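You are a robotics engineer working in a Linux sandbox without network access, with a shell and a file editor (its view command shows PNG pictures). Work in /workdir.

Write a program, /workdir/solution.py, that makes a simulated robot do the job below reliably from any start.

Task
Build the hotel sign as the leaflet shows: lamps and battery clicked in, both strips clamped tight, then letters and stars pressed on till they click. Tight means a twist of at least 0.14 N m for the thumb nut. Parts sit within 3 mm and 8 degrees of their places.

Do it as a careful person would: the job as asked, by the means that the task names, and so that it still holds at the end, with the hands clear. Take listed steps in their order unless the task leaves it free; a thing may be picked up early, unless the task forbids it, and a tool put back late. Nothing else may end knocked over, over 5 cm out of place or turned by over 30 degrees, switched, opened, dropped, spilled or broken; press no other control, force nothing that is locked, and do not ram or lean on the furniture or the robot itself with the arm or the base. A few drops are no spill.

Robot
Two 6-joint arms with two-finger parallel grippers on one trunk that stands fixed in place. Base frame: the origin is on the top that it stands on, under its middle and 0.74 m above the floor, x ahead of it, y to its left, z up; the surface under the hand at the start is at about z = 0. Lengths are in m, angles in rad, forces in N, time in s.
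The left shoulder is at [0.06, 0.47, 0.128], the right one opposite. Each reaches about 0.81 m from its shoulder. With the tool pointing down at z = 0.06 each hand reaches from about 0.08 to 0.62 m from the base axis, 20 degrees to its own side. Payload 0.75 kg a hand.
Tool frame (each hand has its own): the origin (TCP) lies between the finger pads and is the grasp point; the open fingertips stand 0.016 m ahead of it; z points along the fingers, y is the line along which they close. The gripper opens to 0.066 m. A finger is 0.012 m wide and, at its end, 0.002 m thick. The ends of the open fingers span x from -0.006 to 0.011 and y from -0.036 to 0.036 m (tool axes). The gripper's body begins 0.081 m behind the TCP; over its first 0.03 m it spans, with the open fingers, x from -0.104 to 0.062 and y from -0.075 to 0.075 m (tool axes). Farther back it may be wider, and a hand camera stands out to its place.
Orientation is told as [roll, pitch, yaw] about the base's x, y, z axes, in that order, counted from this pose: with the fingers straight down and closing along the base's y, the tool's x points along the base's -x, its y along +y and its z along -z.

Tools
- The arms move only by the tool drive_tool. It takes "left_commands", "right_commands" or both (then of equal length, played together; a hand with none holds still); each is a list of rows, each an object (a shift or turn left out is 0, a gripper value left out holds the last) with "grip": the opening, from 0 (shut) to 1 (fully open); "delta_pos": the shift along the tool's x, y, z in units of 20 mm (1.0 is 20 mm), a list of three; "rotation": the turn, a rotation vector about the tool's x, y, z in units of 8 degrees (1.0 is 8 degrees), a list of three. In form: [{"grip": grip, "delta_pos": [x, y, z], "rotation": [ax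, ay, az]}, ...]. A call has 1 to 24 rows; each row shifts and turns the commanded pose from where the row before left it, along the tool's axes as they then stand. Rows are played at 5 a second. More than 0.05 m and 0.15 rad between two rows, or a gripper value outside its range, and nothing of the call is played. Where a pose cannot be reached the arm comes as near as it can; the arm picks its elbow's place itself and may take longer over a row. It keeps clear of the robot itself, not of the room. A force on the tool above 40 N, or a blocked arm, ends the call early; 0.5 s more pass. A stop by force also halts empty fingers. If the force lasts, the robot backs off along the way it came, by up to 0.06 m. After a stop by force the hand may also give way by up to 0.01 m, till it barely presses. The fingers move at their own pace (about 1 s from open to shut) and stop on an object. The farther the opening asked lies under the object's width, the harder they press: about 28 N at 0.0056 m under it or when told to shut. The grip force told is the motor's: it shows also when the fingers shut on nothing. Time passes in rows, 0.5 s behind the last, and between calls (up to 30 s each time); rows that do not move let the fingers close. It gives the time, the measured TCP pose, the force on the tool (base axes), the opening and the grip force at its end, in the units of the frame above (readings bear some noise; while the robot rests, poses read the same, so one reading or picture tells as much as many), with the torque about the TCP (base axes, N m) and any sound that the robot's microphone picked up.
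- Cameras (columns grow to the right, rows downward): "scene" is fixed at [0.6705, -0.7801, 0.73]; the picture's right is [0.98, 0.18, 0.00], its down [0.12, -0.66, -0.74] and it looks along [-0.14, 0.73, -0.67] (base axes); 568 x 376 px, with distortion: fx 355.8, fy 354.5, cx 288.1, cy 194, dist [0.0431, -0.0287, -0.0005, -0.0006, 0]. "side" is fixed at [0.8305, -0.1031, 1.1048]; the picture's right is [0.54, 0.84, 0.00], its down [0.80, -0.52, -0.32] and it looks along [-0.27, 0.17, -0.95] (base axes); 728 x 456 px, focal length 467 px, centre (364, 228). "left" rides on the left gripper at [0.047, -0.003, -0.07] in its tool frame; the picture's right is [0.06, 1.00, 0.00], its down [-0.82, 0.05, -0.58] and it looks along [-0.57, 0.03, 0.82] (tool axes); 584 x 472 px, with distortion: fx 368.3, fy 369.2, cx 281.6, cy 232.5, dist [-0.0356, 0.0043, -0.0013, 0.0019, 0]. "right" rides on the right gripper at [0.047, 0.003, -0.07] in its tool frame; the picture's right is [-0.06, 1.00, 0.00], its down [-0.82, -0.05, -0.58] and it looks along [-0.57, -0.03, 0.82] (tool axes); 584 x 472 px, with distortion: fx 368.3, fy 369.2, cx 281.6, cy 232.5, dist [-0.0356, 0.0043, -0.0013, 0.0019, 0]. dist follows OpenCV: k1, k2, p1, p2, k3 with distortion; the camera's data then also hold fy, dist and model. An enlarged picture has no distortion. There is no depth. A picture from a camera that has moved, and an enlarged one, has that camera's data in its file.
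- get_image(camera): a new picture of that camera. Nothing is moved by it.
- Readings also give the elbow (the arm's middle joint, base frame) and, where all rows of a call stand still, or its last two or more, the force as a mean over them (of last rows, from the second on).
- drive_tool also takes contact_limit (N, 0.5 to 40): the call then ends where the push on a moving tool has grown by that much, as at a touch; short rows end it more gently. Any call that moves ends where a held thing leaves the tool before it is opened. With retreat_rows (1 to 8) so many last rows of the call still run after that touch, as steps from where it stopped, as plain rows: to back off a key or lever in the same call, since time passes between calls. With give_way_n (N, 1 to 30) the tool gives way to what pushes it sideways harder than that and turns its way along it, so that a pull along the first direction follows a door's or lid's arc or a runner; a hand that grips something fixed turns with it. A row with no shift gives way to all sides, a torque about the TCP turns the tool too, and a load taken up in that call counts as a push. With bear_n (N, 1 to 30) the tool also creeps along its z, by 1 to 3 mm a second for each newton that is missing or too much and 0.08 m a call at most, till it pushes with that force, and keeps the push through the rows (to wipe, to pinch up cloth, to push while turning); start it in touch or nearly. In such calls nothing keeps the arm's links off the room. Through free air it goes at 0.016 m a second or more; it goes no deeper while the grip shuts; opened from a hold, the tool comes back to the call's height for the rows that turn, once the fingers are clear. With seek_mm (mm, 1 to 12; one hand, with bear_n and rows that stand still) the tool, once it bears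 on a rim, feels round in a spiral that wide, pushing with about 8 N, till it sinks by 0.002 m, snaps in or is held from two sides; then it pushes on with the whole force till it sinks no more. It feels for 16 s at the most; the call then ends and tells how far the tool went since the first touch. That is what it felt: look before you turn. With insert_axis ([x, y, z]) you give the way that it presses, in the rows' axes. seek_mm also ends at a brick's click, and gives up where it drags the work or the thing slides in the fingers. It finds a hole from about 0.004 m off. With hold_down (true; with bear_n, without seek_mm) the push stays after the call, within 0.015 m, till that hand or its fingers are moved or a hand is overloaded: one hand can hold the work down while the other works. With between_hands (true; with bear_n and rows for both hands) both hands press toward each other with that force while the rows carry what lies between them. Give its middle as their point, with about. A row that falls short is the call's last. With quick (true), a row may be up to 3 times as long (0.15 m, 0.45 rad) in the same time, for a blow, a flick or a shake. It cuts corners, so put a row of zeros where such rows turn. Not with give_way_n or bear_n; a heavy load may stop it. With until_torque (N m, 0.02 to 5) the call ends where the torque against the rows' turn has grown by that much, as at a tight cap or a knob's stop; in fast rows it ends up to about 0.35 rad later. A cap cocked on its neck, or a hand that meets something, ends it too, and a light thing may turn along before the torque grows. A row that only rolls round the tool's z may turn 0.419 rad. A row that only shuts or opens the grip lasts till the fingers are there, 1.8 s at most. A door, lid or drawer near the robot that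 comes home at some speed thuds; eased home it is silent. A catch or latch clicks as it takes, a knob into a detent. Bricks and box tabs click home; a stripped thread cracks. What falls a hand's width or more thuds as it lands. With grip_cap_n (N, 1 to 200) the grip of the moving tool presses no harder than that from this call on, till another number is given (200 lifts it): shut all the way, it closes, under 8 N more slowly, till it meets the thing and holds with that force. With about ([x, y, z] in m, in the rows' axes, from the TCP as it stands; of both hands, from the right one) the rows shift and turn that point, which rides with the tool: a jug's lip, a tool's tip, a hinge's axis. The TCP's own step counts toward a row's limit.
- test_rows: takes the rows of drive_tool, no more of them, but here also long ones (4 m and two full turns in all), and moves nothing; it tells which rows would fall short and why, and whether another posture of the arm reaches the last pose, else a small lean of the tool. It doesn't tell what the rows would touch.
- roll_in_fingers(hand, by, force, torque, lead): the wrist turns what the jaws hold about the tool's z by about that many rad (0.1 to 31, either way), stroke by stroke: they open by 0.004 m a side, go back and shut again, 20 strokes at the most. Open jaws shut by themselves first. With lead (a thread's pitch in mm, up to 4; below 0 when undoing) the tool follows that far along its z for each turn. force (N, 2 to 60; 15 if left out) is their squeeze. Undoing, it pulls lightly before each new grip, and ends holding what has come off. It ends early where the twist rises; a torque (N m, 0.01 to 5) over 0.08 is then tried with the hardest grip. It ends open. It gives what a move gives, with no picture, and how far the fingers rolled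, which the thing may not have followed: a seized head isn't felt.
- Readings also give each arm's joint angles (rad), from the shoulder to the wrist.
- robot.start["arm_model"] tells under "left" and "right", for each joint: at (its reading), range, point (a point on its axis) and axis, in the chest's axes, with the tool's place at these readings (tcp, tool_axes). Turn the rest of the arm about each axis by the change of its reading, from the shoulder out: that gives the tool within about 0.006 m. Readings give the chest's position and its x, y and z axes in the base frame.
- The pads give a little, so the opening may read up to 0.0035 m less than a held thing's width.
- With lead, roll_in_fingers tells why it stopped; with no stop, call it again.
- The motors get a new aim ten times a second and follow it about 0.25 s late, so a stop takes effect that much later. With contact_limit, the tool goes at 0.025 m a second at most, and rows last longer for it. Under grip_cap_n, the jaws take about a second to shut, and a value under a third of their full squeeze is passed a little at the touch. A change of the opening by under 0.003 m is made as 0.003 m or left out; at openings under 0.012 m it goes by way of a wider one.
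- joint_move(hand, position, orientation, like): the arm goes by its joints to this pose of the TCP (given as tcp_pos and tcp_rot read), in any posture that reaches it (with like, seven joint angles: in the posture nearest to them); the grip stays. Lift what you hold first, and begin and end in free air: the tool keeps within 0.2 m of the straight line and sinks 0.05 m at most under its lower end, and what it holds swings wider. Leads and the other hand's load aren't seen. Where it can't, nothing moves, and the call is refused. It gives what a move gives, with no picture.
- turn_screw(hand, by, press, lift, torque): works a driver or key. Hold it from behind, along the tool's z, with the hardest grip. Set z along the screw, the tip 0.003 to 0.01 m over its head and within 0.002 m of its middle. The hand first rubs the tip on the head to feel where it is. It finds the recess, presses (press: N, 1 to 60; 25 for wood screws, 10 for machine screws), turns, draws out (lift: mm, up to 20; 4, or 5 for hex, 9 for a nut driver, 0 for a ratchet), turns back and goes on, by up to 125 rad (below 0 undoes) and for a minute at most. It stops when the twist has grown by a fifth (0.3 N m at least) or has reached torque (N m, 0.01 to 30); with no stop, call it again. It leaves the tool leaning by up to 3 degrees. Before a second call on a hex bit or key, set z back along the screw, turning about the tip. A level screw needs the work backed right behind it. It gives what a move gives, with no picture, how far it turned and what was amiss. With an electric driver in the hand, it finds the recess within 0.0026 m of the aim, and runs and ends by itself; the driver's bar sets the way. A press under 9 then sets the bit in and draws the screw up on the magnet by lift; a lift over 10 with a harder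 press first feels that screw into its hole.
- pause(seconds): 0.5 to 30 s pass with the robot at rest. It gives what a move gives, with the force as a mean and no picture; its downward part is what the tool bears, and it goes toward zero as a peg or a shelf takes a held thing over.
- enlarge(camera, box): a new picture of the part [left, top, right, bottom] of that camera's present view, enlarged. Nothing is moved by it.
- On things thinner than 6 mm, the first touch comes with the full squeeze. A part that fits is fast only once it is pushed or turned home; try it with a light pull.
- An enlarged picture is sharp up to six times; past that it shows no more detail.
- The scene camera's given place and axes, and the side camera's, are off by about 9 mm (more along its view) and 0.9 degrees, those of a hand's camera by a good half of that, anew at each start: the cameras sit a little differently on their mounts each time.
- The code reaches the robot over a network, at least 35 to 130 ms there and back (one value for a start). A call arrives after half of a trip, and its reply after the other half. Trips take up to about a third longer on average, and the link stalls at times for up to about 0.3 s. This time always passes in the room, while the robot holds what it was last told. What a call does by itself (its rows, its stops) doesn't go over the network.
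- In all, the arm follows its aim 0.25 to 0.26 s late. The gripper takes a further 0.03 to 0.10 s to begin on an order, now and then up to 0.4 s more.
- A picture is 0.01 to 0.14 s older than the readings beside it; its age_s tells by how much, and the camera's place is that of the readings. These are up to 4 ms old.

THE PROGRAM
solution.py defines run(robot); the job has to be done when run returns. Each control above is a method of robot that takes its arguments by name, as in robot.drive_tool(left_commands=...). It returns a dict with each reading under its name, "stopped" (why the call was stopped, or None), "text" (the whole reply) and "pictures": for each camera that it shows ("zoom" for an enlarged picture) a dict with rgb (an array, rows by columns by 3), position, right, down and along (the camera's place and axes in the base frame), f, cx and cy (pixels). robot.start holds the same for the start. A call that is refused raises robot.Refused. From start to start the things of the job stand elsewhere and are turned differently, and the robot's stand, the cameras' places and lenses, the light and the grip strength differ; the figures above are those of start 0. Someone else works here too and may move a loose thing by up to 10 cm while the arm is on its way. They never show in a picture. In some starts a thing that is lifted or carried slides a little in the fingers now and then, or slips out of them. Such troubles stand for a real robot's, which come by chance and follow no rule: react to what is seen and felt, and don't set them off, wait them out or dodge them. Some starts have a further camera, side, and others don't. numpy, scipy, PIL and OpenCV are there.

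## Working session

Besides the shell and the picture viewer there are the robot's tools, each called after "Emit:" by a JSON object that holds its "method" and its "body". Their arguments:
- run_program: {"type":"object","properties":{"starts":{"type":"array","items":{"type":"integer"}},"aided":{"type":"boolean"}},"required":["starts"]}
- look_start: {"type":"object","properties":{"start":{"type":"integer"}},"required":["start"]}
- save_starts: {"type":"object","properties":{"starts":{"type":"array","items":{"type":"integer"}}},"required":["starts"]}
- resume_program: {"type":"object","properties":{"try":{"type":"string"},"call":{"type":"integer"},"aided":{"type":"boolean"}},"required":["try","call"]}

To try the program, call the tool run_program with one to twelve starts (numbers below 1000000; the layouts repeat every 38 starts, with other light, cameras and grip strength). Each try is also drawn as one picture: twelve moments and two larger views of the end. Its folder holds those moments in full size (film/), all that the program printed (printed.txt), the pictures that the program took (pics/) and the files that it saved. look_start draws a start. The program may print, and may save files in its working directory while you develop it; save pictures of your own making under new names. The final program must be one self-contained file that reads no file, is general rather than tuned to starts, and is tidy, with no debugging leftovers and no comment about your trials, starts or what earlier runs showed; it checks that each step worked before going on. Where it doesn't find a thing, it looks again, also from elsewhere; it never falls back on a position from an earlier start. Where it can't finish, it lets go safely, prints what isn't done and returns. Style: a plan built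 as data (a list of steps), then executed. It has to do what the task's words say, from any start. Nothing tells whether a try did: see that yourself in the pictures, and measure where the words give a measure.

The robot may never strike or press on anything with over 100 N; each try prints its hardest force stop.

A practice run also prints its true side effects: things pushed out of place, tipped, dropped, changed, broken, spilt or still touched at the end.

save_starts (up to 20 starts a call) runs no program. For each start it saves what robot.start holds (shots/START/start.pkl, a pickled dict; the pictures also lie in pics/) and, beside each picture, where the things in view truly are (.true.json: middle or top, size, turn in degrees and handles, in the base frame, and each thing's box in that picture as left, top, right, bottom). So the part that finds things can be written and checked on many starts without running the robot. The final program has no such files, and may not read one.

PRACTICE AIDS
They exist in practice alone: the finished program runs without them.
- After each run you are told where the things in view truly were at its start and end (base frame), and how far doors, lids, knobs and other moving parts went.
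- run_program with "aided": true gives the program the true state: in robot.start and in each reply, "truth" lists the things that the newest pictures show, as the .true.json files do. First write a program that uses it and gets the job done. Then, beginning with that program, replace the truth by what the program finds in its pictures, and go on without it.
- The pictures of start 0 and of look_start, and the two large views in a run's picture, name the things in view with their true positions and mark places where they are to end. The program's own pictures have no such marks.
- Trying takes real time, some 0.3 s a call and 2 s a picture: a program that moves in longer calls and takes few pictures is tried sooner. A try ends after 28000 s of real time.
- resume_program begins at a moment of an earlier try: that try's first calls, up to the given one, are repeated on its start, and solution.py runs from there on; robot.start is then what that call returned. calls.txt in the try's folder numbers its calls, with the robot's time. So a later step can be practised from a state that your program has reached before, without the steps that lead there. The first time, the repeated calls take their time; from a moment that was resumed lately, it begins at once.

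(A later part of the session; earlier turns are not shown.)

```bash
cd /workdir && cat src/h_plan.py
```

```text
# ---------------------------------------------------------------- choosing grips and ways

def either_height(*grips):
    return [(x, y, z, way, width, dislike + extra) for x, y, way, width, dislike in grips
            for z, extra in ((5, 0), (7, 0.3))]


# Where the fingertips go (mm), the direction in which they close (degrees), the width, the dislike.
STRIP_GRIPS = [(0, 0, 0.3, 90, 50, 0)]
CASE_GRIPS = [(x, 0, 12, 90, 26, 0) for x in (-105, -55, 0, 55, 105)] \
    + [(x, y, 13, 0, 21, 0.3) for x in (-131.5, 131.5) for y in (-ROW, ROW)]
GRIPS = {
    "lamp": either_height((0, 0, 90, 18, 0), (0, 0, 0, 42, 0.2)),
    "battery": either_height((0, 0, 90, 28, 0), (0, 0, 0, 56, 0.3)),
    "letter strip": STRIP_GRIPS,
    "star strip": STRIP_GRIPS,
    "bar": [(0, 0, -0.5, 0, 20, 0), (0, 0, 1.5, 0, 20, 0.2)],
    "nut": [(0, 0, 4, way, 22, 0) for way in range(0, 180, 30)],
    "H": either_height((0, 0, 0, 34, 0), (-12, 0, 90, 40, 2), (12, 0, 90, 40, 2)),
    "O": either_height((0, 0, 0, 34, 0), (0, 0, 90, 40, 0.1)),
    "T": either_height((0, 0, 90, 40, 0), (0, 0, 0, 10, 0.2)),
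    "E": either_height((-10, 0, 90, 40, 0), (-2.5, 0, 0, 29, 0.6)),
    "L": either_height((-11, 0, 90, 40, 0), (-12, 2, 0, 10, 0.2)),
    "star": [(3 * math.cos(way * DEG), 3 * math.sin(way * DEG), 4.5, way, 32, 0) for way in range(90, 450, 72)],
}
LAID = RAILED + ("nut",)
LEANS = np.array([0, 8, 15, 22, 28, 33, 37, 40, 43, 46, 55, 62, 70])
WOBBLES = np.array([(4, 3), (4, -3), (-4, 3), (-4, -3)]) * DEG
RELAY, DRAG = 1.5, 2.0
STRIDE, FOOTING = 0.015, 0.13
OUTLINE = Shape(14).mark(box(-142, 142, -61, 61), 15, ANY).solid(box(0, 1, 0, 1), 0).done().point
SPIN, NUT_GRIP = np.arange(-2.8, 2.81, 0.2), 7.5 * MM


def holds_of(grips, most=46):
    """Frames of the tool on a thing, with the width and the dislike of each."""
    x, y, z, way, width, dislike = np.array(grips, float).T
    leans = LEANS[LEANS <= most] * DEG
    k, flip, lean = every(np.arange(len(x)), (-90, 90), np.r_[-leans[1:], leans])
    T = tool_at(stack(x[k], y[k], z[k] + 4 * np.abs(np.sin(lean))) * MM, (way[k] + flip) * DEG, lean)
    return shifted(T, T[:, :3, 2] * (3.5 * MM, 3.5 * MM, 0)), width[k] * MM, dislike[k]


def firmness(kind, holds, slack=0.0):
    """How little these holds are liked for setting a thing in; infinite where they aren't a proper grip."""
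    x, y, z, way, _, dislike = np.array(GRIPS[kind], float).T
    pad = apply(holds, [TIP - UP * 3.5 * MM])[:, 0] / MM
    closing = np.c_[np.cos(way * DEG), np.sin(way * DEG), 0 * way]
    if kind == "nut":
        square, aside = np.abs(holds[:, 2:3, 1]) < 0.1, np.linalg.norm(pad[:, :2], axis=1, keepdims=True) + 0 * x
    else:
        square = np.abs(holds[:, :3, 1] @ closing.T) > math.cos((7 + slack) * DEG)
        aside = np.abs((pad[:, :1] - x) * closing[:, 1] - (pad[:, 1:2] - y) * closing[:, 0])
    along, higher = aside < 5.5 + slack + 8 * (kind in RAILED), np.abs(pad[:, 2:] - 3.2 - z)
    return np.where(square & along & (higher < 3.2 + slack / 2 + 2.3 * (kind in LAID)), dislike, np.inf).min(1)


def sticking_out(holds):
    """How far the fingertips stand out below a thing with each of these holds."""
    return np.maximum(-apply(holds, np.array(FINGER[:2]) * MM)[..., 2].min(-1), 0)


def turns_of(kind):
    fold = SYMMETRY.get(kind, 1)
    return flat(0, 0, 0, np.arange(fold) * TURN / fold)


def onto(base, step):
    """Poses in the plane, as x, y and yaw, that lie at these steps from a base."""
    c, s = np.cos(base[..., 2]), np.sin(base[..., 2])
    return base + stack(c * step[..., 0] - s * step[..., 1], s * step[..., 0] + c * step[..., 1], step[..., 2])


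def drags_of(grips):
    """Where the case goes, step by step, when it is dragged by each grip in each direction. The grip
    can't twist it against its friction, so it is given the turn that it takes by itself."""
    x, y = np.array(grips)[:, None, :2].transpose(2, 0, 1) * MM
    dx, dy = STRIDE * np.cos(np.arange(16) * TURN / 16), STRIDE * np.sin(np.arange(16) * TURN / 16)
    turn = (x * dy - y * dx) / (FOOTING ** 2 + x ** 2 + y ** 2)
    poses = [np.zeros(turn.shape + (3,))]
    for _ in range(15):
        poses.append(onto(poses[-1], onto(stack(x + dx, y + dy, turn), stack(-x, -y, 0.0))))
    return np.stack(poses[1:], 2)


def apart(A, B):
    """How far the ends of the case lie from each other in these two poses."""
    ends = np.array([(-END, 0, 0), (END, 0, 0)]) * MM
    return np.linalg.norm(apply(A, ends) - apply(B, ends), axis=-1).max(-1)


def longest_run(good):
    edges = np.flatnonzero(np.diff(np.r_[0, good, 0])).reshape(-1, 2)
    return slice(*max(edges, key=np.ptp, default=(0, 0)))


def reach(hand, T, opening, relief):
    """How awkward it is to come down to these poses of the tool."""
    lean = np.arccos(np.clip(-T[..., 2, 2], -1, 1)) / (30 * DEG)
    cost = relief.cost(hand, T, opening) + lean ** 2 * np.where(T[..., 2, 0] < 0, 0.7, 0.35)
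    cost += 2 * np.abs(T[..., 2, 1])
    reached = np.isfinite(cost)
    cost[reached] += 0.3 * relief.cost(hand, above(T[reached], CLEAR), OPEN)
    return cost


class Ease:
    """A table of how awkward it is for a hand to grip at each place, for each direction in which the
    fingers close, and to turn a nut there. Only the leaflet counts as being in the way."""

    CORNER, CELL, FINE, WORST = np.array([0.225, -0.5]), 0.025, 4, 9.0

    def __init__(self, hand, leaflets):
        x, y, way, lean = np.meshgrid(np.arange(22), np.arange(41), np.arange(24) * 15 * DEG,
                                      np.array([0, -15, 15, -28, 28, -37, 35]) * DEG, indexing="ij", sparse=True)
        relief, R = Relief(leaflets), tool_at((0, 0, 0), way + TURN / 4, lean)
        tips = stack(x, y, 0) * self.CELL + np.r_[self.CORNER, 0.025]
        cost = np.array([reach(hand, shifted(R[0], row), 45 * MM, relief) for row in tips])
        upright = cost[..., 0]
        share = np.isfinite(upright).mean(-1)
        spin = np.where(share > 0.33, 2 * upright.min(-1) + 2 * (1 - share), np.inf)
        cost = cost.min(-1).reshape(22, 41, 2, 12).min(2)
        table = np.minimum(np.dstack([cost, cost.min(-1), spin]), self.WORST).astype(np.float32)
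        self.table = ndimage.zoom(table, [((n - 1) * self.FINE + 1) / n for n in (22, 41)] + [1], order=1)

    def at(self, xy, column):
        i, j = np.moveaxis(np.rint((xy[..., :2] - self.CORNER) * (self.FINE / self.CELL)).astype(int), -1, 0)
        inside = (i >= 0) & (i < self.table.shape[0]) & (j >= 0) & (j < self.table.shape[1])
        return np.where(inside, self.table[i * inside, j * inside, column], self.WORST)

    def grip(self, xy, way=None):
        return self.at(xy, 12 if way is None else np.rint(way / (15 * DEG)).astype(int) % 12)

    def spin(self, xy):
        return self.at(xy, 13)


class Planner(Scout):
    """Weighs grips, places to put a thing down on its way, and places for the case."""

    def look_round(self):
        self.survey()
        self.ease = {hand: Ease(hand, self.world.of("leaflet")) for hand in self.hands}

    def picks(self, hand, thing):
        """Poses of the tool for taking a thing, with their openings, widths and costs."""
        toppled = tilt_of(thing.pose) > TOPPLED
        holds, width, dislike = holds_of(GRIPS[thing.kind], 70 if toppled else 46)
        ways = [(thing.pose, 15 * MM, 0), (thing.pose, 7 * MM, 0.5)]
        if not toppled and thing.kind not in RAILED:
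            upright = flat(*thing.middle[:2], thing.pose[2, 3], yaw_of(thing.pose))
            nearer = unit((hand.shoulder - thing.middle) * (1, 1, 0)) * MM
            ways += [(shifted(upright, short * nearer) @ flat(0, 0, 0, twist * DEG), 22 * MM, 0.6 + abs(twist) / 15 + short / 4)
                     for twist in (-30, -15, 0, 15, 30) for short in (0, 7)]
        T = np.concatenate([pose @ holds for pose, _, _ in ways])
        opening = np.concatenate([np.minimum(width + extra, OPEN) for _, extra, _ in ways])
        cost = np.concatenate([0.3 * dislike + extra for _, _, extra in ways])
        P = apply(thing.pose, thing.shape.point)
        sunk = np.clip(np.percentile(self.world.ground().height(P) - P[:, 2], 95), 0, 3 * MM)
        cost += reach(hand, shifted(T, UP * sunk), opening, self.world.relief(thing))
        good = np.isfinite(cost)
        return T[good], opening[good], np.tile(width, len(ways))[good], cost[good]

    def seating(self, hand, kind, holds, width, seat, relief):
        """Costs of setting a thing in with these holds, for each way round that it fits. Holds that are
        only planned come out a little otherwise, and a low camera is bad for pressing."""
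        cost = np.tile(firmness(kind, holds), (len(turns_of(kind)), 1))
        firm = np.isfinite(cost[0])
        lift = UP * (sticking_out(holds[firm])[:, None] + 2 * MM) * (kind in LAID)
        T = shifted(seat @ turns_of(kind)[:, None] @ holds[firm], lift)
        opening = np.broadcast_to(width[firm] + 4 * MM, T.shape[:2])
        extra = 2 * reach(hand, T, opening, relief) + 12 * np.minimum(T[..., 2, 0], 0) ** 2 * (kind not in LAID)
        good = np.isfinite(extra)
        for yaw, lean in WOBBLES if len(holds) > 1 else ():
            near = frame(rz(yaw) @ T[good, :3, :3] @ ry(lean), T[good, :3, 3] - UP * MM)
            extra[good] += 0.8 * np.isinf(relief.cost(hand, near, opening[good]))
        cost[:, firm] += extra
        return cost

    def spots(self, radius, *without):
        """Level places within the working area that have this much room round them."""
        relief = self.world.relief(*without)
        height = relief.maps[0] * np.float32(relief.STEP)
        even = cv2.morphologyEx(height, cv2.MORPH_GRADIENT, np.ones((3, 3))) < 1.5 * MM
        room = cv2.distanceTransform((even & (height < 9 * MM)).astype(np.uint8), cv2.DIST_L2, 3) * MM
        P = stack(*every(np.arange(0.30, 0.62, 0.0125), np.arange(-0.42, 0.43, 0.0125)), 0)
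        j, i = np.round((P[:, :2] - relief.corner) / MM).astype(int).T
        P[:, 2] = height[i, j]
        good = (room[i, j] > radius + 6 * MM) & (relief.from_leaflet(P) > radius + 0.02)
        return P[good], 20 * np.maximum(radius + 0.03 - room[i, j][good], 0)

    def footing(self, thing, poses, relief):
        """Those of these poses at which a thing would stand firmly, each raised to what bears it there."""
        shape = thing.shape
        P = stack(*every(*(np.arange(a + MM, b, 2.25 * MM) for a, b in zip(shape.low, shape.high))), 0.0)
        P = P[shape.height_at(P) > 0]
        P = P[::1 + len(P) // 400]
        z = relief.height(apply(poses, P), 1).max(1)
        borne = relief.height(apply(poses, P)) > z[:, None] - MM
        span = np.where(borne[..., None], (P - P.mean(0))[:, :2] @ ring(0, 0, 1, 8).T, 0).max(1)
        return shifted(poses, z[:, None] * UP)[span.min(1) > 6 * MM]

    def rests(self, giver, thing, seat):
        """Poses in which a hand may put a thing down, on the table or on the case, and what it costs
        to go on from each to the seat."""
        kind, relief, chosen = thing.kind, self.world.relief(thing), []
        places, tight = self.spots(min(norm(thing.shape.high), 0.032), thing)
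        for taker in self.hands:
            for k in np.argsort(self.ease[giver].grip(places) + self.ease[taker].grip(places) + tight):
                if len(chosen) < (7 if taker is self.left else 12) and all(norm(places[k, :2] - c) > 0.03 for c in chosen):
                    chosen.append(places[k, :2])
        k, yaw = every(np.arange(len(chosen)), np.arange(18) * 20 * DEG)
        low = self.footing(thing, flat(*np.reshape(chosen, (-1, 2))[k].T, 0, yaw), relief)
        x, y, yaw = every(np.arange(-108, 109, 9) * MM, np.array([-ROW, 0, ROW]) * MM, np.arange(12) * 30 * DEG)
        high = self.footing(thing, self.case.pose @ flat(x, y, 0, yaw), relief)
        high = high[np.abs(high[:, 2, 3] / MM - RIM - STRIP / 2) < STRIP]
        high = high[np.argsort(sum(ease.grip(high[:, :3, 3]) for ease in self.ease.values()))[:90]]
        poses = np.concatenate([low[low[:, 2, 3] < 9 * MM], high])
        holds, width, _ = holds_of(GRIPS[kind], 40)
        lean = holds[:, 2, 0].round(2)
        cost = np.full(len(poses), np.inf if seat is not None else 0.0)
        for hand in self.hands if seat is not None else ():
            last = self.seating(hand, kind, holds, width, seat, relief).min(0)
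            best = [i for like in np.unique(lean) for i in np.argsort(np.where(lean == like, last, np.inf))[:2]
                    if lean[i] == like and np.isfinite(last[i])]
            take = reach(hand, poses[:, None] @ holds[best], np.minimum(width[best] + 15 * MM, OPEN), relief)
            cost = np.minimum(cost, (take + last[best]).min(1, initial=np.inf))
        poses, cost = poses[np.isfinite(cost)], cost[np.isfinite(cost)]
        cost += RELAY + (0.6 if seat is not None else 3) * (poses[:, 2, 3] > 9 * MM)
        if tilt_of(thing.pose) > TOPPLED:
            rocked = frame(rx(np.array([-25, 25]) * DEG), UP * thing.shape.high[1] * math.sin(25 * DEG))
            poses, cost = (poses[:, None] @ rocked).reshape(-1, 4, 4), np.repeat(cost, 2)
        return poses, cost

    def onward(self, hand, thing, holds, width, before, seat, reluctance=0.0):
        """The best way on with one of these holds: its cost, the hold's index, the pose to bring the
        thing to, and the turn in its seat, which is None if that pose is only a rest."""
        relief, best = self.world.relief(thing), (np.inf, None, None, None)
        if seat is not None and len(holds):
            cost = before + self.seating(hand, thing.kind, holds, width, seat, relief)
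            turn, k = np.unravel_index(cost.argmin(), cost.shape)
            if np.isfinite(cost.min()):
                best = cost.min(), k, seat @ turns_of(thing.kind)[turn], turns_of(thing.kind)[turn]
        if len(holds) and best[0] > before.min() + RELAY + 0.5 + reluctance:
            poses, after = self.rests(hand, thing, seat)
            some = np.argsort(before)[:60]
            poses = shifted(poses[:, None], sticking_out(holds[some])[:, None] * UP)
            cost = reach(hand, poses @ holds[some], np.minimum(width[some] + 10 * MM, OPEN), relief)
            cost += before[some] + after[:, None] + reluctance
            if cost.min(initial=np.inf) < best[0]:
                rest, k = np.unravel_index(cost.argmin(), cost.shape)
                best = cost.min(), some[k], poses[rest, k], None
        return best

    def route(self, thing, seat):
        """The best start for bringing a thing to its seat: hand, pose of the tool and opening."""
        best = np.inf, (None, None, None)
        for hand in sorted(self.hands, key=lambda h: norm(h.shoulder - thing.middle)):
            T, opening, width, cost = self.picks(hand, thing)
            cost += 0.1 * np.abs(hand.ik(T) - hand.q).max(1, initial=0)
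            if cost.min(initial=np.inf) < best[0]:
                total, k, _, _ = self.onward(hand, thing, inv(thing.pose) @ T, width, cost, seat)
                if total < best[0]:
                    best = total, (hand, T[k], opening[k])
        return best[1]

    def spindle(self, hand, seat, relief):
        """Joint angles that turn the upright tool about a nut, as far as it is free to, and their cost."""
        q = np.tile(hand.ik(frame(DOWN, seat[:3, 3] + UP * (TIP[2] + NUT_GRIP))), (len(SPIN), 1))
        q[:, 5] = SPIN
        cost = relief.cost(hand, hand.fk(q), 34 * MM)
        run = longest_run(np.isfinite(cost))
        if run.stop - run.start < 8 or norm(hand.fk(q[0])[:2, 3] - seat[:2, 3]) > MM:
            return q[:0], np.inf
        return q[run], 2 * cost[run].mean() + 2 * (1 - len(cost[run]) / len(SPIN))

    # the case

    def case_grips(self):
        strips = [(x, seat[1, 3] / MM, RIM + 0.5, 90, 50, 0) for kind, seat in self.world.built
                  if kind in RAILED[:2] for x in (-95, -45, 0, 45, 95)]
        return strips or CASE_GRIPS

    def crowding(self, relief, xy, yaw):
        """How close the case comes to other things at these places: 0 with room round it, 40 and more touching."""
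        P = apply(flat(xy[..., 0], xy[..., 1], 0, yaw), OUTLINE)
        gap = relief.from_leaflet(P).min(-1)
        hits = [(relief.height(P, margin) > MM).any(-1) | (gap < 0.012 + MARGINS[margin] * MM) for margin in (1, 3, 5)]
        outside = (P[..., 0].min(-1) < 0.26) | (xy[..., 0] > 0.62) | (np.abs(P[..., 1]).max(-1) > 0.4)
        return 40 * hits[0] + 6 * (hits[1] | outside) + 0.5 * hits[2]

    def labour(self, jobs, xy, yaw):
        """How hard it is to set these parts in with the case at each of these places."""
        places, tight = self.spots(0.027, self.case)
        shared = np.min([sum(self.ease[hand].grip(places, way * DEG) for hand in self.hands)
                         for way in range(0, 180, 15)], 0) + tight
        cases, relay = flat(xy[..., 0], xy[..., 1], 0, yaw), RELAY + 1 + sum(ease.grip(xy) for ease in self.ease.values())
        for k in np.argsort(shared)[:200:3]:
            covered = (np.abs(((places[k] - cases[..., None, :3, 3]) @ cases[..., :3, :2])[..., 0, :]) < (0.2, 0.12)).all(-1)
            relay = np.where(covered, relay, np.minimum(relay, RELAY + shared[k]))
        total = 0
        for kind, seat in jobs:
            point, passing = (cases @ seat[:, 3])[..., :2], relay + 5 * (kind in RAILED[:2]) + (kind == "bar")
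            far = {hand: np.mean([ease.grip(t.middle) > 4 for t in self.world.of(kind)] or 0) for hand, ease in self.ease.items()}
            ways = {way: dislike for _, _, _, way, _, dislike in sorted(GRIPS[kind], key=lambda g: -g[5])}
            total += np.min([2 * self.ease[hand].grip(point, yaw + way * DEG) + dislike + passing * far[hand]
                             for hand in self.hands for way, dislike in ways.items()], 0)
            if kind == "nut":
                total += 2 * np.min([self.ease[hand].spin(point) for hand in self.hands], 0)
        return total

    def case_moves(self, jobs, later, shunned):
        """Drags of the case that lead, in a few of them, to where these jobs are easier, best first.
        The jobs of later on count too, as the case is easier to shift than to turn."""
        relief, here, grips = self.world.relief(self.case), self.case.pose, self.case_grips()
        size, cell = np.array([45, 45, 48]), np.array([0.0125, 0.0125, TURN / 48])
        start = np.r_[here[:2, 3], yaw_of(here)]
        grid = start + (stack(*np.indices(size)) - size // 2) * cell
        toll = np.array([self.crowding(relief, row[..., :2], row[..., 2]) for row in grid])
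        free, goal = toll < (1 if (toll < 1).sum() > 300 else 7), np.full(size, np.inf)
        free[tuple(size // 2)] = True
        near = ndimage.maximum_filter(free, 3, mode="wrap")
        for some in [jobs] + later:
            labour = np.full(size, 200.0)
            labour[near] = self.labour(some, grid[near][:, :2], grid[near][:, 2])
            labour = np.where(free, ndimage.uniform_filter(labour, 3, mode="wrap"), 200)
            goal = np.where(free, labour, np.inf) if some is jobs else goal + np.minimum(
                labour, np.minimum(labour.min((0, 1)) + 2 * DRAG, labour.min() + 6 * DRAG))
        for pose in shunned:
            goal += 30 * (apart(flat(grid[..., 0], grid[..., 1], 0, grid[..., 2]), pose) < 0.035)
        slips, points, ways = drags_of(grips), np.array(grips)[:, None, None, :2] * MM, np.array(grips)[:, 3, None, None] * DEG
        states, spent, first, best = start[None], np.zeros(1), None, {}
        for _ in range(4):
            ends = onto(states[:, None, None, None], slips)
            index = np.rint((ends - start) / cell).astype(int) + size // 2
            index = np.ravel_multi_index(np.moveaxis(index, -1, 0), size, mode=("clip", "clip", "wrap"))
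            tips = onto(ends, np.concatenate([points, ways[..., None]], -1))
            awkward = np.min([np.maximum.accumulate(self.ease[hand].grip(tips, tips[..., 2]), -1) for hand in self.hands], 0)
            cost = DRAG + awkward * np.where(awkward > 4, 5, 0.7) + np.cumsum(0.03 + 0.05 * toll.ravel()[index], -1)
            cost = (spent[:, None, None, None] + cost).reshape(len(states), -1)
            first = np.arange(cost.size)[None] if first is None else np.broadcast_to(first[:, None], cost.shape)
            cost, first, index, ends = cost.ravel(), first.ravel(), index.ravel(), ends.reshape(-1, 3)
            total = cost + goal.ravel()[index]
            for k in np.argsort(total)[:3000]:
                best[first[k]] = min(total[k], best.get(first[k], np.inf))
            order = np.flatnonzero(np.isfinite(total))
            if not len(order):
                break
            order = order[np.argsort(cost[order])]
            coarse = np.ravel_multi_index(np.array(np.unravel_index(index[order], size)) // 2, size)
            order = order[np.unique(coarse, return_index=True)[1]]
            order = order[np.argsort(cost[order] + 0.15 * goal.ravel()[index[order]])[:250]]
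            states, spent, first = ends[order], cost[order], first[order]
        for action in sorted(best, key=best.get)[:80]:
            grip, way, last = np.unravel_index(action, slips.shape[:3])
            yield best[action] - goal[tuple(size // 2)], grips[grip], onto(start, slips[grip, way, :last + 1])

    def case_drag(self, jobs, later, shunned, gain):
        """The best drag that a hand can really make: hand, hold, width and the poses of the case; or None."""
        relief = self.world.relief(self.case)
        for loss, grip, path in self.case_moves(jobs, later, shunned):
            if -loss < gain:
                break
            crowding = self.crowding(relief, path[:, :2], path[:, 2])
            if crowding[2:].max(initial=0) < 40 and crowding[-1] <= max(crowding[0], 6.5):
                holds, width, _ = holds_of([grip], 40)
                poses, opening, options = flat(path[:, 0], path[:, 1], 0, path[:, 2]), min(width[0] + 12 * MM, OPEN), []
                for hand in self.hands:
                    cost = reach(hand, self.case.pose @ holds, opening, self.world.relief())
                    for k in np.flatnonzero(np.isfinite(cost)):
                        T = poses @ holds[k]
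                        if np.abs(np.diff(hand.ik(T), axis=0)).max(initial=0) < 1:
                            options.append((cost[k] + reach(hand, T, opening, relief).max(), hand, holds[k]))
                cost, hand, hold = min(options, key=lambda option: option[0], default=(np.inf, None, None))
                if np.isfinite(cost):
                    return hand, hold, width[0], poses
        return None
```

```bash
cd /workdir && cat src/c_view.py src/d_models.py; cat tmp/ed.py; cat tmp/prints.py; ls runs | tail -20
```

```text
# ---------------------------------------------------------------- pictures

class Fit:
    """A pose found in a picture, its covariance, the share of the thing's edges that were in
    view, and the share of these that were found (support). Evidence also grows with their number."""

    def __init__(self, pose, cov, support=0.0, share=0.0, edges=0.0):
        self.pose, self.cov, self.support, self.share, self.edges = pose, cov, support, share, edges
        self.evidence = edges * (support - 0.35)


class View:
    """A picture without distortion, its camera's frame, and a mask of what may be used."""

    def __init__(self, picture, camera=None):
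        rgb = np.ascontiguousarray(picture["rgb"])
        self.f = np.array([picture["f"], picture.get("fy", picture["f"])])
        self.c = np.array([picture["cx"], picture["cy"]])
        self.size = np.array(rgb.shape[1::-1])
        self.free = np.ones(rgb.shape[:2], np.uint8)
        if np.any(picture.get("dist", 0)):
            K = np.array([[self.f[0], 0, self.c[0]], [0, self.f[1], self.c[1]], [0, 0, 1]])
            maps = cv2.initUndistortRectifyMap(K, np.array(picture["dist"], float), None, K,
                                               tuple(self.size), cv2.CV_32FC1)
            rgb = cv2.remap(rgb, *maps, cv2.INTER_CUBIC, borderMode=cv2.BORDER_REPLICATE)
            self.free = cv2.remap(self.free, *maps, cv2.INTER_NEAREST)
        self.free = cv2.erode(self.free, np.ones((5, 5)), borderValue=0)
        self.rgb = cv2.GaussianBlur(rgb.astype(np.float32), (0, 0), 0.7)
        self.camera, self.plans = self.told(picture) if camera is None else camera, {}

    @staticmethod
    def told(picture):
        u, _, v = np.linalg.svd(np.c_[picture["right"], picture["down"], picture["along"]])
        return frame(u @ v, picture["position"])

    def pixels(self, P, T=np.eye(4)):
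        C = apply(inv(self.camera) @ T, P)
        return C[..., :2] / np.maximum(C[..., 2:], 0.004) * self.f + self.c

    def on_plane(self, uv, z):
        uv = np.asarray(uv, float)
        ray = np.concatenate([(uv - self.c) / self.f, np.ones(uv.shape[:-1] + (1,))], -1) @ self.camera[:3, :3].T
        return self.camera[:3, 3] + ray * ((z - self.camera[2, 3]) / np.minimum(ray[..., 2:], -0.02))

    def sample(self, uv, image=None):
        image = self.rgb if image is None else image
        uv = np.asarray(uv, np.float32)
        out = cv2.remap(image, uv.reshape(len(uv), -1, 2), None, cv2.INTER_LINEAR, borderMode=cv2.BORDER_REPLICATE)
        return out.reshape(uv.shape[:-1] + image.shape[2:])

    def hide(self, hull):
        cv2.fillConvexPoly(self.free, np.round(hull).astype(np.int32), 0)
        cv2.polylines(self.free, [np.round(hull).astype(np.int32)], True, 0, 7)

    def usable(self, uv):
        ij = np.clip(np.round(uv).astype(int), 0, self.size - 1)
        return self.free[ij[..., 1], ij[..., 0]] > 0

    def edges(self, shape, T):
        """The edge points of a shape at pose T that show: place, pixel, inward normal,
        expected colour change, weight, and how a change of pose moves each along its normal."""
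        M = inv(self.camera) @ T
        index, colour, weight = shape.seen_from(inv(M)[:3, 3])
        C = apply(M, shape.point[index])
        uv = self.pixels(shape.point[index], T)
        keep = (C[:, 2] > 0.02) & self.usable(uv)
        index, colour, weight, C, uv = index[keep], colour[keep], weight[keep], C[keep], uv[keep]
        P = shape.point[index]
        plane = unit(np.cross(C, shape.along[index] @ M[:3, :3].T))
        outward = np.where(shape.printed[index, None], 0, shape.face[index]) + shape.other[index]
        plane *= -np.sign((plane * (outward @ M[:3, :3].T)).sum(1, keepdims=True) + 1e-12)
        normal = unit(plane[:, :2] / self.f)
        slope = normal * self.f
        pull = np.c_[slope, -(slope * C[:, :2]).sum(1) / C[:, 2]] / C[:, 2:] @ M[:3, :3]
        return P, uv, normal, colour, weight, np.c_[pull, np.cross(P, pull)]

    def response(self, uv, normal, colour, reach):
        """Strength of the expected edge at whole pixels up to reach along each normal."""
        steps = np.arange(-reach - 1, reach + 2)[None, :, None] * normal[:, None] + uv[:, None]
        aside = normal[:, None, ::-1] * [1, -1]
        profile = sum(self.sample(steps + k * aside) for k in (-1.2, 0, 1.2)) / 3
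        change = (profile[:, 2:] - profile[:, :-2]) / 2
        signed = (change * colour[:, None]).sum(2)
        strength = np.where(colour.any(1)[:, None], signed, 0.75 * np.linalg.norm(change, axis=2))
        return np.maximum(strength, 0) * self.usable(steps[:, 1:-1])

    def match(self, uv, normal, colour, reach):
        """Distance along each normal to the likeliest edge, and how clear that edge is (0 to 1)."""
        r = self.response(uv, normal, colour, math.ceil(reach) + 1)
        left, mid, right = r[:, :-2], r[:, 1:-1], r[:, 2:]
        where = np.arange(mid.shape[1]) - mid.shape[1] // 2
        where = where + np.clip(0.5 * (right - left) / np.maximum(2 * mid - left - right, 1e-6), -0.5, 0.5)
        merit = (mid >= left) * (mid >= right) * np.sqrt(mid) * np.exp(-0.9 * (where / reach) ** 2)
        best = (np.arange(len(r)), merit.argmax(1))
        return where[best], np.clip((mid[best] - 1.5) / 6, 0, 1) * (merit[best] > 0)

    def fit(self, shape, T, cov, reaches=(6, 4, 3, 2, 2), mean=None):
        """Refine the pose T of a shape by its edges; mean and cov tell what is known beforehand."""
        mean = T if mean is None else mean
        prior = np.linalg.inv(cov)
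        for reach in reaches:
            _, uv, normal, colour, weight, J = self.edges(shape, T)
            if len(uv) < 12:
                return Fit(T, cov)
            gap, clear = self.match(uv, normal, colour, reach)
            away, d = offset(mean, T), np.zeros(6)
            for width in np.geomspace(reach, max(0.3 * reach, 0.6), 4):
                w = weight * clear / (1 + ((gap - J @ d) / width) ** 2) ** 2
                info = J.T @ (J * w[:, None]) + prior
                d = np.linalg.solve(info, J.T @ (w * gap) - prior @ away)
            T = T @ nudge(d)
            found = clear * np.exp(-0.5 * ((gap - J @ d) / 1.0) ** 2)
        whole = shape.seen_from(apply(inv(T), self.camera[:3, 3]))[2].sum()
        edges = weight.sum()
        return Fit(T, np.linalg.inv(info), weight @ found / edges, edges / max(whole, 1), edges)

    def slide(self, shape, T, cov, tries=3000, keep=1):
        """The poses among many drawn from cov whose edges agree best with the picture."""
        _, uv, normal, colour, weight, J = self.edges(shape, T)
        if len(uv) < 12:
            return [T]
        pick = np.linspace(0, len(uv) - 1, min(len(uv), 400)).astype(int)
        uv, normal, colour, weight, J = uv[pick], normal[pick], colour[pick], weight[pick], J[pick]
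        root = np.linalg.cholesky(cov)
        moves = (J @ root).astype(np.float32)
        scale = float(np.median(np.linalg.norm(moves, axis=1)))
        reach = int(np.clip(3.5 * scale, 6, 70))
        table = np.minimum(self.response(uv, normal, colour, reach), 14) * weight[:, None]
        table = np.pad(table, ((0, 0), (1, 1))).astype(np.float32)
        rows, chance = np.arange(len(uv)) * table.shape[1], np.random.default_rng(1)
        pool, size = np.zeros((1, 6), np.float32), 1.2
        while True:
            blur = max(0.8, 0.22 * size * scale)
            soft = cv2.GaussianBlur(table, (2 * int(3 * blur) + 1, 1), blur) * math.sqrt(blur)
            drawn = pool[chance.integers(len(pool), size=tries)] + size * chance.standard_normal((tries, 6), np.float32)
            drawn = np.vstack([pool, drawn])
            cells = np.clip(np.rint(drawn @ moves.T).astype(np.int32) + reach + 1, 0, 2 * reach + 2)
            score = soft.ravel()[cells + rows].mean(1) - 0.01 * (drawn ** 2).sum(1)
            order, chosen = np.argsort(-score)[:300], []
            for k in order:
                if all(np.abs(moves @ (drawn[k] - c)).max() > 2 * blur + 1 for c in chosen):
                    chosen.append(drawn[k])
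                    if len(chosen) == 8:
                        break
            pool, size, tries = np.array(chosen), size * 0.4, 1500
            if blur <= 0.8:
                return [T @ nudge(root @ c) for c in pool[:keep]]

    def track(self, shape, T, cov, keep=3):
        """The best fit of a shape that is known to lie within cov of the pose T."""
        fits = [self.fit(shape, start, cov, (4, 3, 2, 2), T) for start in self.slide(shape, T, cov, keep=keep)]
        fits.append(self.fit(shape, T, cov))
        prior, most = np.linalg.inv(cov), max(1, *(fit.edges for fit in fits))

        def merit(fit):
            away = offset(T, fit.pose)
            return fit.evidence / most - 0.003 * away @ prior @ away

        if shape.high[0] > 0.1:
            best = max(fits, key=merit).pose
            fits += [self.fit(shape, best @ flat(x * MM, 0), cov, (3, 2, 2), T) for x in (-3, 3)]
        return max(fits, key=merit)


class Plan:
    """A picture as seen square onto a plane, for finding outlines that lie in or near that plane."""

    LEVELS, PAD = 5, 60

    def __init__(self, view, plane, area, cell):
        coarse = stack(*every(np.arange(area[0], area[1], 0.01), np.arange(area[2], area[3], 0.01)), 0.0)
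        seen = coarse[view.usable(view.pixels(coarse, plane))]
        self.plane, self.cell, self.maps, self.empty = plane, cell, {}, len(seen) < 20
        if not self.empty:
            self.corner = seen.min(0) - (0.01, 0.01, 0)
            xs, ys = (np.arange(self.corner[k], seen[:, k].max() + 0.01, cell) for k in (0, 1))
            uv = view.pixels(stack(xs[None], ys[:, None], 0.0), plane)
            seen = view.usable(uv)
            size = np.median(np.linalg.norm(np.diff(uv, axis=0), axis=2)[seen[1:]])
            image = view.sample(uv, cv2.GaussianBlur(view.rgb, (0, 0), 0.35 * size))
            inner = cv2.erode(seen.astype(np.float32), np.ones((3, 3)))[..., None]
            self.slopes = [cv2.Sobel(image, cv2.CV_32F, 1 - k, k, scale=0.125) * inner for k in (0, 1)]

    def strengths(self, colour):
        """How clear an edge is near each cell, for 24 directions of its inward normal."""
        if colour not in self.maps:
            self.maps[colour] = []
            if any(colour):
                gx, gy = (cv2.transform(g, np.float32([colour])) for g in self.slopes)
            else:
                xx, xy, yy = (0.56 * (self.slopes[i] * self.slopes[j]).sum(2) for i, j in ((0, 0), (0, 1), (1, 1)))
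            for angle in np.arange(24) * TURN / 24:
                c, s = math.cos(angle), math.sin(angle)
                if any(colour):
                    across, along = c * gx + s * gy, np.abs(c * gy - s * gx)
                else:
                    square = c * c * xx + 2 * c * s * xy + s * s * yy
                    across, along = np.sqrt(np.abs(square)), np.sqrt(np.abs(xx + yy - square))
                clear = np.sqrt(np.clip((across - 1.2 * along - 2) / 20, 0, 1))
                clear = cv2.convertScaleAbs(clear + cv2.dilate(clear, np.ones((3, 3))), alpha=self.LEVELS / 2)
                self.maps[colour].append(np.pad(clear, self.PAD))
        return self.maps[colour]

    def search(self, shape, height, yaws, count, points):
        """Scores and poses of the best places for a shape whose level at this height is the plane."""
        if self.empty:
            return []
        index = np.flatnonzero(shape.face[:, 2] > 0.9)
        total = np.cumsum(shape.weight[index])
        index = index[np.searchsorted(total, (np.arange(points) + 0.5) / points * total[-1])]
        size, whole = self.slopes[0].shape[:2], points * self.LEVELS
        self.maps = {colour: self.strengths(colour) for colour in set(map(tuple, shape.colour[index]))}
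        maps = [self.maps[tuple(colour)] for colour in shape.colour[index]]
        middle = np.r_[(shape.point.min(0) + shape.point.max(0))[:2] / 2, 0]
        best, turned = np.zeros(size, np.min_scalar_type(whole)), np.zeros(size, np.float32)
        for yaw in yaws:
            cells = np.rint((shape.point[index] - middle) @ rz(yaw).T / self.cell).astype(int)
            inward = -shape.other[index] @ rz(yaw).T
            sectors = np.rint(np.arctan2(inward[:, 1], inward[:, 0]) / TURN * 24).astype(int) % 24
            score = np.zeros_like(best)
            for (j, i, _), sector, strength in zip(cells.clip(-self.PAD, self.PAD) + self.PAD, sectors, maps):
                score += strength[sector][i:i + size[0], j:j + size[1]]
            turned[score > best] = yaw
            best = np.maximum(best, score)
        best = cv2.GaussianBlur(best.astype(np.float32), (3, 3), 0.4) / whole
        peaks = np.argwhere(best >= np.maximum(cv2.dilate(best, np.ones((9, 9))), 0.1))
        peaks = sorted(map(tuple, peaks), key=lambda k: -best[k])[:count]
        return [(best[i, j], self.plane @ flat(*(self.corner[:2] + np.array([j, i]) * self.cell), -height,
                                               float(turned[i, j])) @ frame(p=-middle)) for i, j in peaks]

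# ---------------------------------------------------------------- the kit (mm; z = 0 is a thing's underside)

FLOOR, RIM, STRIP, BAR = 6.2, 22, 5, 8
ROW, END = 35, 131
LAMP_PLACES = ((-76, -ROW), (0, -ROW), (76, -ROW), (-30, ROW))
BATTERY_PLACE = (62, ROW)
LETTER_X = dict(zip("HOTEL", (-92, -46, 0, 46, 92)))
STAR_X = (-60, 0, 60)
OUTLINES = {
    "H": [(-17, -20), (-7, -20), (-7, -4.5), (7, -4.5), (7, -20), (17, -20),
          (17, 20), (7, 20), (7, 4.5), (-7, 4.5), (-7, 20), (-17, 20)],
    "O": box(-17, 17, -20, 20, 6),
    "T": [(-5, -20), (5, -20), (5, 10), (17, 10), (17, 20), (-17, 20), (-17, 10), (-5, 10)],
    "E": [(-17, -20), (17, -20), (17, -11), (-7, -11), (-7, -4.5), (12, -4.5),
          (12, 4.5), (-7, 4.5), (-7, 11), (17, 11), (17, 20), (-17, 20)],
    "L": [(-17, -20), (17, -20), (17, -10), (-7, -10), (-7, 20), (-17, 20)],
}
PINS = {
    "letter strip": [(x, y, 2.5) for x, y in ((-104, 0), (-80, 0), (-58, 0), (-34, 0), (0, 15), (0, -13),
                                              (34, 12), (34, -12), (80, 12), (101, -15))],
    "star strip": [(x, 0, 4) for x in STAR_X],
}
O_HOLE = box(-7, 7, -11, 11)[::-1]
LETTERING = (
    [(-25.7, -5), (-18, -5), (-18, -3), (-23.1, -3), (-23.1, 5), (-25.7, 5)],
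    [(-17.2, -5), (-9, -5), (-9, -3), (-14.7, -3), (-14.7, -0.8), (-9.5, -0.8), (-9.5, 1), (-14.7, 1),
     (-14.7, 3), (-9.1, 3), (-9.1, 5), (-17.2, 5)],
    [(-8, -5), (-3, -5), (-0.3, -3.7), (1, -1.2), (1, 1.2), (-0.3, 3.7), (-3, 5), (-8, 5)],
    [(-5.5, 3), (-3.2, 2.9), (-1.7, 1.2), (-1.7, -1.2), (-3.2, -2.9), (-5.5, -3)],
    [(9, -5.2), (11.5, -4.3), (12.6, -1.8), (11.6, 0.9), (8, 1.8), (12, 2.8), (9.3, 5.1), (6.4, 3.8),
     (5.2, 0), (6.3, -4)],
    [(20, -5), (22.7, -5), (26.1, 5), (23.6, 5), (21.4, -2.6), (19.1, 5), (16.6, 5)],
)


def case_shape():
    s = Shape(3).prism(box(-142, 142, -61, 61), 6, RIM, DARK, crease=0.2, foot=0.5, weight=0.4)
    for side in (-1, 1):
        channel = box(-121, 121, ROW * side - 22, ROW * side + 22)
        s.prism(channel[::-1], FLOOR, RIM, DARK, crease=0.3, foot=0).mark(channel, FLOOR, LIGHT)
        for y in (ROW * side - 6, ROW * side + 6):
            s.mark(box(-118, 118, y - 1.5, y + 1.5), FLOOR, ORANGE)
    for (x, y), half in [(p, 12) for p in LAMP_PLACES] + [(BATTERY_PLACE, 19)]:
        for k in (-half, half):
            s.prism(ring(x + k, y, 2.5, 10), FLOOR, FLOOR + 6, DARK, crease=0, step=1)
    for outline in LETTERING:
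        s.mark(outline, RIM, LIGHT, step=1)
    for x in (-END, END):
        s.prism(ring(x, 0, 2.9, 10), RIM, 46.5, LIGHT, step=1.5)
        for y in (-ROW, ROW):
            s.prism(ring(x, y, 2.5, 10), RIM, 35, ANY, weight=0.5, step=1.5)
    return s


def letter_shape(letter):
    s = Shape(1.2, bevel=0.24 * (letter != "O")).prism(OUTLINES[letter], 0, 14, RED)
    return s.prism(O_HOLE, 0, 14, RED) if letter == "O" else s


def lamp_shape(colour):
    s = Shape(1.2).prism(box(-21, 21, -9, 9, 3), 0, 12.7, colour).sockets([(-12, 0, 2.4), (12, 0, 2.4)])
    for x in (-13, 0, 13):
        s.prism(ring(x, 0, 3.8, 16), 12.7, 13.3, YELLOW, crease=0)
    return s


def battery_shape():
    s = Shape(1.2).prism(box(-28, 28, -14, 14, 3), 0, 15, (-0.55, 0, 0.85))
    for row in s.rows:
        row[12:15] *= abs(row[0]) > 8.2 * MM
    for k in (-1, 1):
        s.edge((8.2 * k, -14, 15), (8.2 * k, 14, 15), UP, (-k, 0, 0), BLUE, printed=True)
    return s.sockets([(-19, 0, 2.4), (19, 0, 2.4)])


def bar_shape(colour, hole):
    s = Shape(1.5).prism(box(-10, 10, -58, 58), 0, BAR, colour)
    for y in (-ROW, 0, ROW):
        s.mark(ring(0, y, 3.5, 16), BAR, hole)
    return s


def strip_shape(colour, hole):
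    s = Shape(2).prism(box(-141, 141, -25, 25), 0, STRIP, colour)
    for x in (-END, END):
        s.mark(ring(x, 0, 3.4, 16), STRIP, hole)
    return s


def letter_strip_shape():
    s = strip_shape(WHITE, DARK).mark(O_HOLE + (LETTER_X["O"], 0), STRIP, PINK, step=1.5)
    for letter, x in LETTER_X.items():
        outline = box(-17, 17, -20, 20) if letter == "O" else np.array(OUTLINES[letter])
        s.mark(outline + (x, 0), STRIP, PINK, step=1.5)
    return s


def star_strip_shape():
    s = strip_shape(BLUE, ANY)
    for x in STAR_X:
        s.mark(ring(x, 0, 19.8, 10, 9.8), STRIP, (0.8, 0.5, -0.3), step=1.2)
    return s


def board_shape(rails=()):
    s = Shape(5).prism(box(-150, 150, -125, 125), 0, 6, (0.8, 0.1, -0.9), crease=0, foot=0.3)
    for x, y in rails:
        s.solid(box(x - 5, x + 5, -120, y), 16)
    return s


def leaflet_shape():
    """The card in its own plane: its rim and its two large pictures of the sign."""
    s, middle, scale = Shape(3).solid(box(0, 1, 0, 1), 0), np.array([101.4, 46.4]), 0.568
    s.mark(box(-210, 210, 0, 297), 0, LIGHT, step=6).mark(box(33, 168.7, 40.4, 78.8), 0, DARK)
    s.mark([(-161, 62), (-47, 41.7), (-35.5, 62.5), (-153, 82.2)], 0, DARK)
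    s.edge((-174.4, 38.4, 0), (-44.5, 13.4, 0), UP, (-0.19, -0.98, 0), DARK, printed=True)
    for letter, x in LETTER_X.items():
        s.mark(middle + scale * (np.array(OUTLINES[letter]) + (x, -ROW)), 0, (0, -0.7, -0.7), weight=0.3)
    for x in STAR_X:
        s.mark(middle + scale * ring(x, ROW, 20, 10, 10), 0, ORANGE, weight=0.3)
    return s


def finger_shape(opening):
    """The edges of the two fingers in the tool's frame; the opening is in mm."""
    s = Shape(1).solid(box(0, 1, 0, 1), -1000)
    for k in (-1, 1):
        front, back, heel, ridge = ((x, k * (opening / 2 + y), z) for x, y, z in FINGER)
        s.edge(front, back, -UP, (0, -k, 0), DARK, printed=True, step=0.7)
        s.edge(back, heel, -UP, (0, -k, 0), DARK, printed=True)
        s.edge(front, ridge, -UP, (1, 0, 0), DARK, printed=True)
    return s.done()


RAILED = ("letter strip", "star strip", "bar")
TRAY = board_shape(((-110, 120), (-25, 120), (100, 20))).done()
FINGER = ((9.2, 0, 15.5), (-1.1, 0, 15.5), (-15, 3.65, -25), (15.1, 14.1, -15))
TIP = np.array([4.0, 0, 15.5]) * MM
SHAPES = {
    "case": case_shape().done(),
    "leaflet": leaflet_shape().done(),
    "board": board_shape().done(),
    "lamp": lamp_shape(WHITE).done(),
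    "battery": battery_shape().done(),
    "letter strip": letter_strip_shape().done(),
    "star strip": star_strip_shape().done(),
    "bar": bar_shape(WHITE, DARK).done(),
    "nut": Shape(1).prism(ring(0, 0, 10.9, 24), 0, 14, DARK).mark(ring(0, 0, 3.5, 16), 14, ANY).done(),
    "star": Shape(1.2, bevel=0.14).prism(ring(0, 0, 19, 10, 9.5), 0, 12, ANY, crease=1).done(),
    **{letter: letter_shape(letter).done() for letter in OUTLINES},
}

# Bars and lamps are bright while they lie, but may look dark under the gripper.
HANDLED = {**SHAPES, "bar": bar_shape(ANY, ANY).done(), "lamp": lamp_shape(ANY).done()}
def sub(f,old,new,n=1):
    f='/workdir/src/'+f if '/' not in f else f
    s=open(f).read(); assert s.count(old)>=1,(f,old); open(f,'w').write(s.replace(old,new) if n==0 else s.replace(old,new,n))
def between(f,a,b,new):
    f='/workdir/src/'+f if '/' not in f else f
    s=open(f).read(); i=s.index(a); j=s.index(b,i) if b else len(s); open(f,'w').write(s[:i]+new+s[j:])
from dev import *
rows=[]
for run in sorted(glob.glob('runs/025_start*')+glob.glob('runs/026_start*')):
  fs=sorted(glob.glob(run+'/v*_case.pkl'))
  n=0
  for f in fs:
    v,(C,)=loadv(f)
    kinds=[k for k,_ in v.built]
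    if 'star strip' not in kinds or n>5: continue
    n+=1
    w=World(); w.things.append(Thing('case',level(C,0))); w.build(v.built)
    for kind,x,y in [(k,x,-ROW) for k,x in LETTER_X.items()]+[('star',x,ROW) for x in STAR_X]:
        T=C@flat(x*MM,y*MM,27*MM)
        if v.usable(v.pixels(SHAPES[kind].point,T)).mean()<0.9: continue
        real=any(k==kind and abs(s[0,3]-x*MM)<0.005 for k,s in v.built)
        S=T if real else T@flat(0,0,-SHAPES[kind].top)
        fit=w.settle(v,kind,S,spread(0,0))
        ray=unit(v.camera[:3,3]-T[:3,3])
        rows.append((real,kind=='star',math.acos(ray[2])/DEG,fit.support,norm(v.camera[:3,3]-T[:3,3]),tilt_of(fit.pose)/DEG))
R=np.array(rows,float)
for star in (0,1):
  for a,b in ((0,12),(12,20),(20,28),(28,40),(40,70)):
    for real in (0,1):
        m=(R[:,0]==real)&(R[:,1]==star)&(R[:,2]>=a)&(R[:,2]<b)
        print('star' if star else 'letter',a,b,'real ' if real else 'print',m.sum(),np.percentile(R[m,3],[0,10,50,90,100]) if m.any() else '')
021_start27
021_start3
021_start5
022_start5
023_start27
023_start5
024_start27
024_start5
025_start1
025_start22
025_start3
025_start37
025_start5
025_start8
026_start0
026_start1
026_start2
026_start3
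026_start30
026_start8
```

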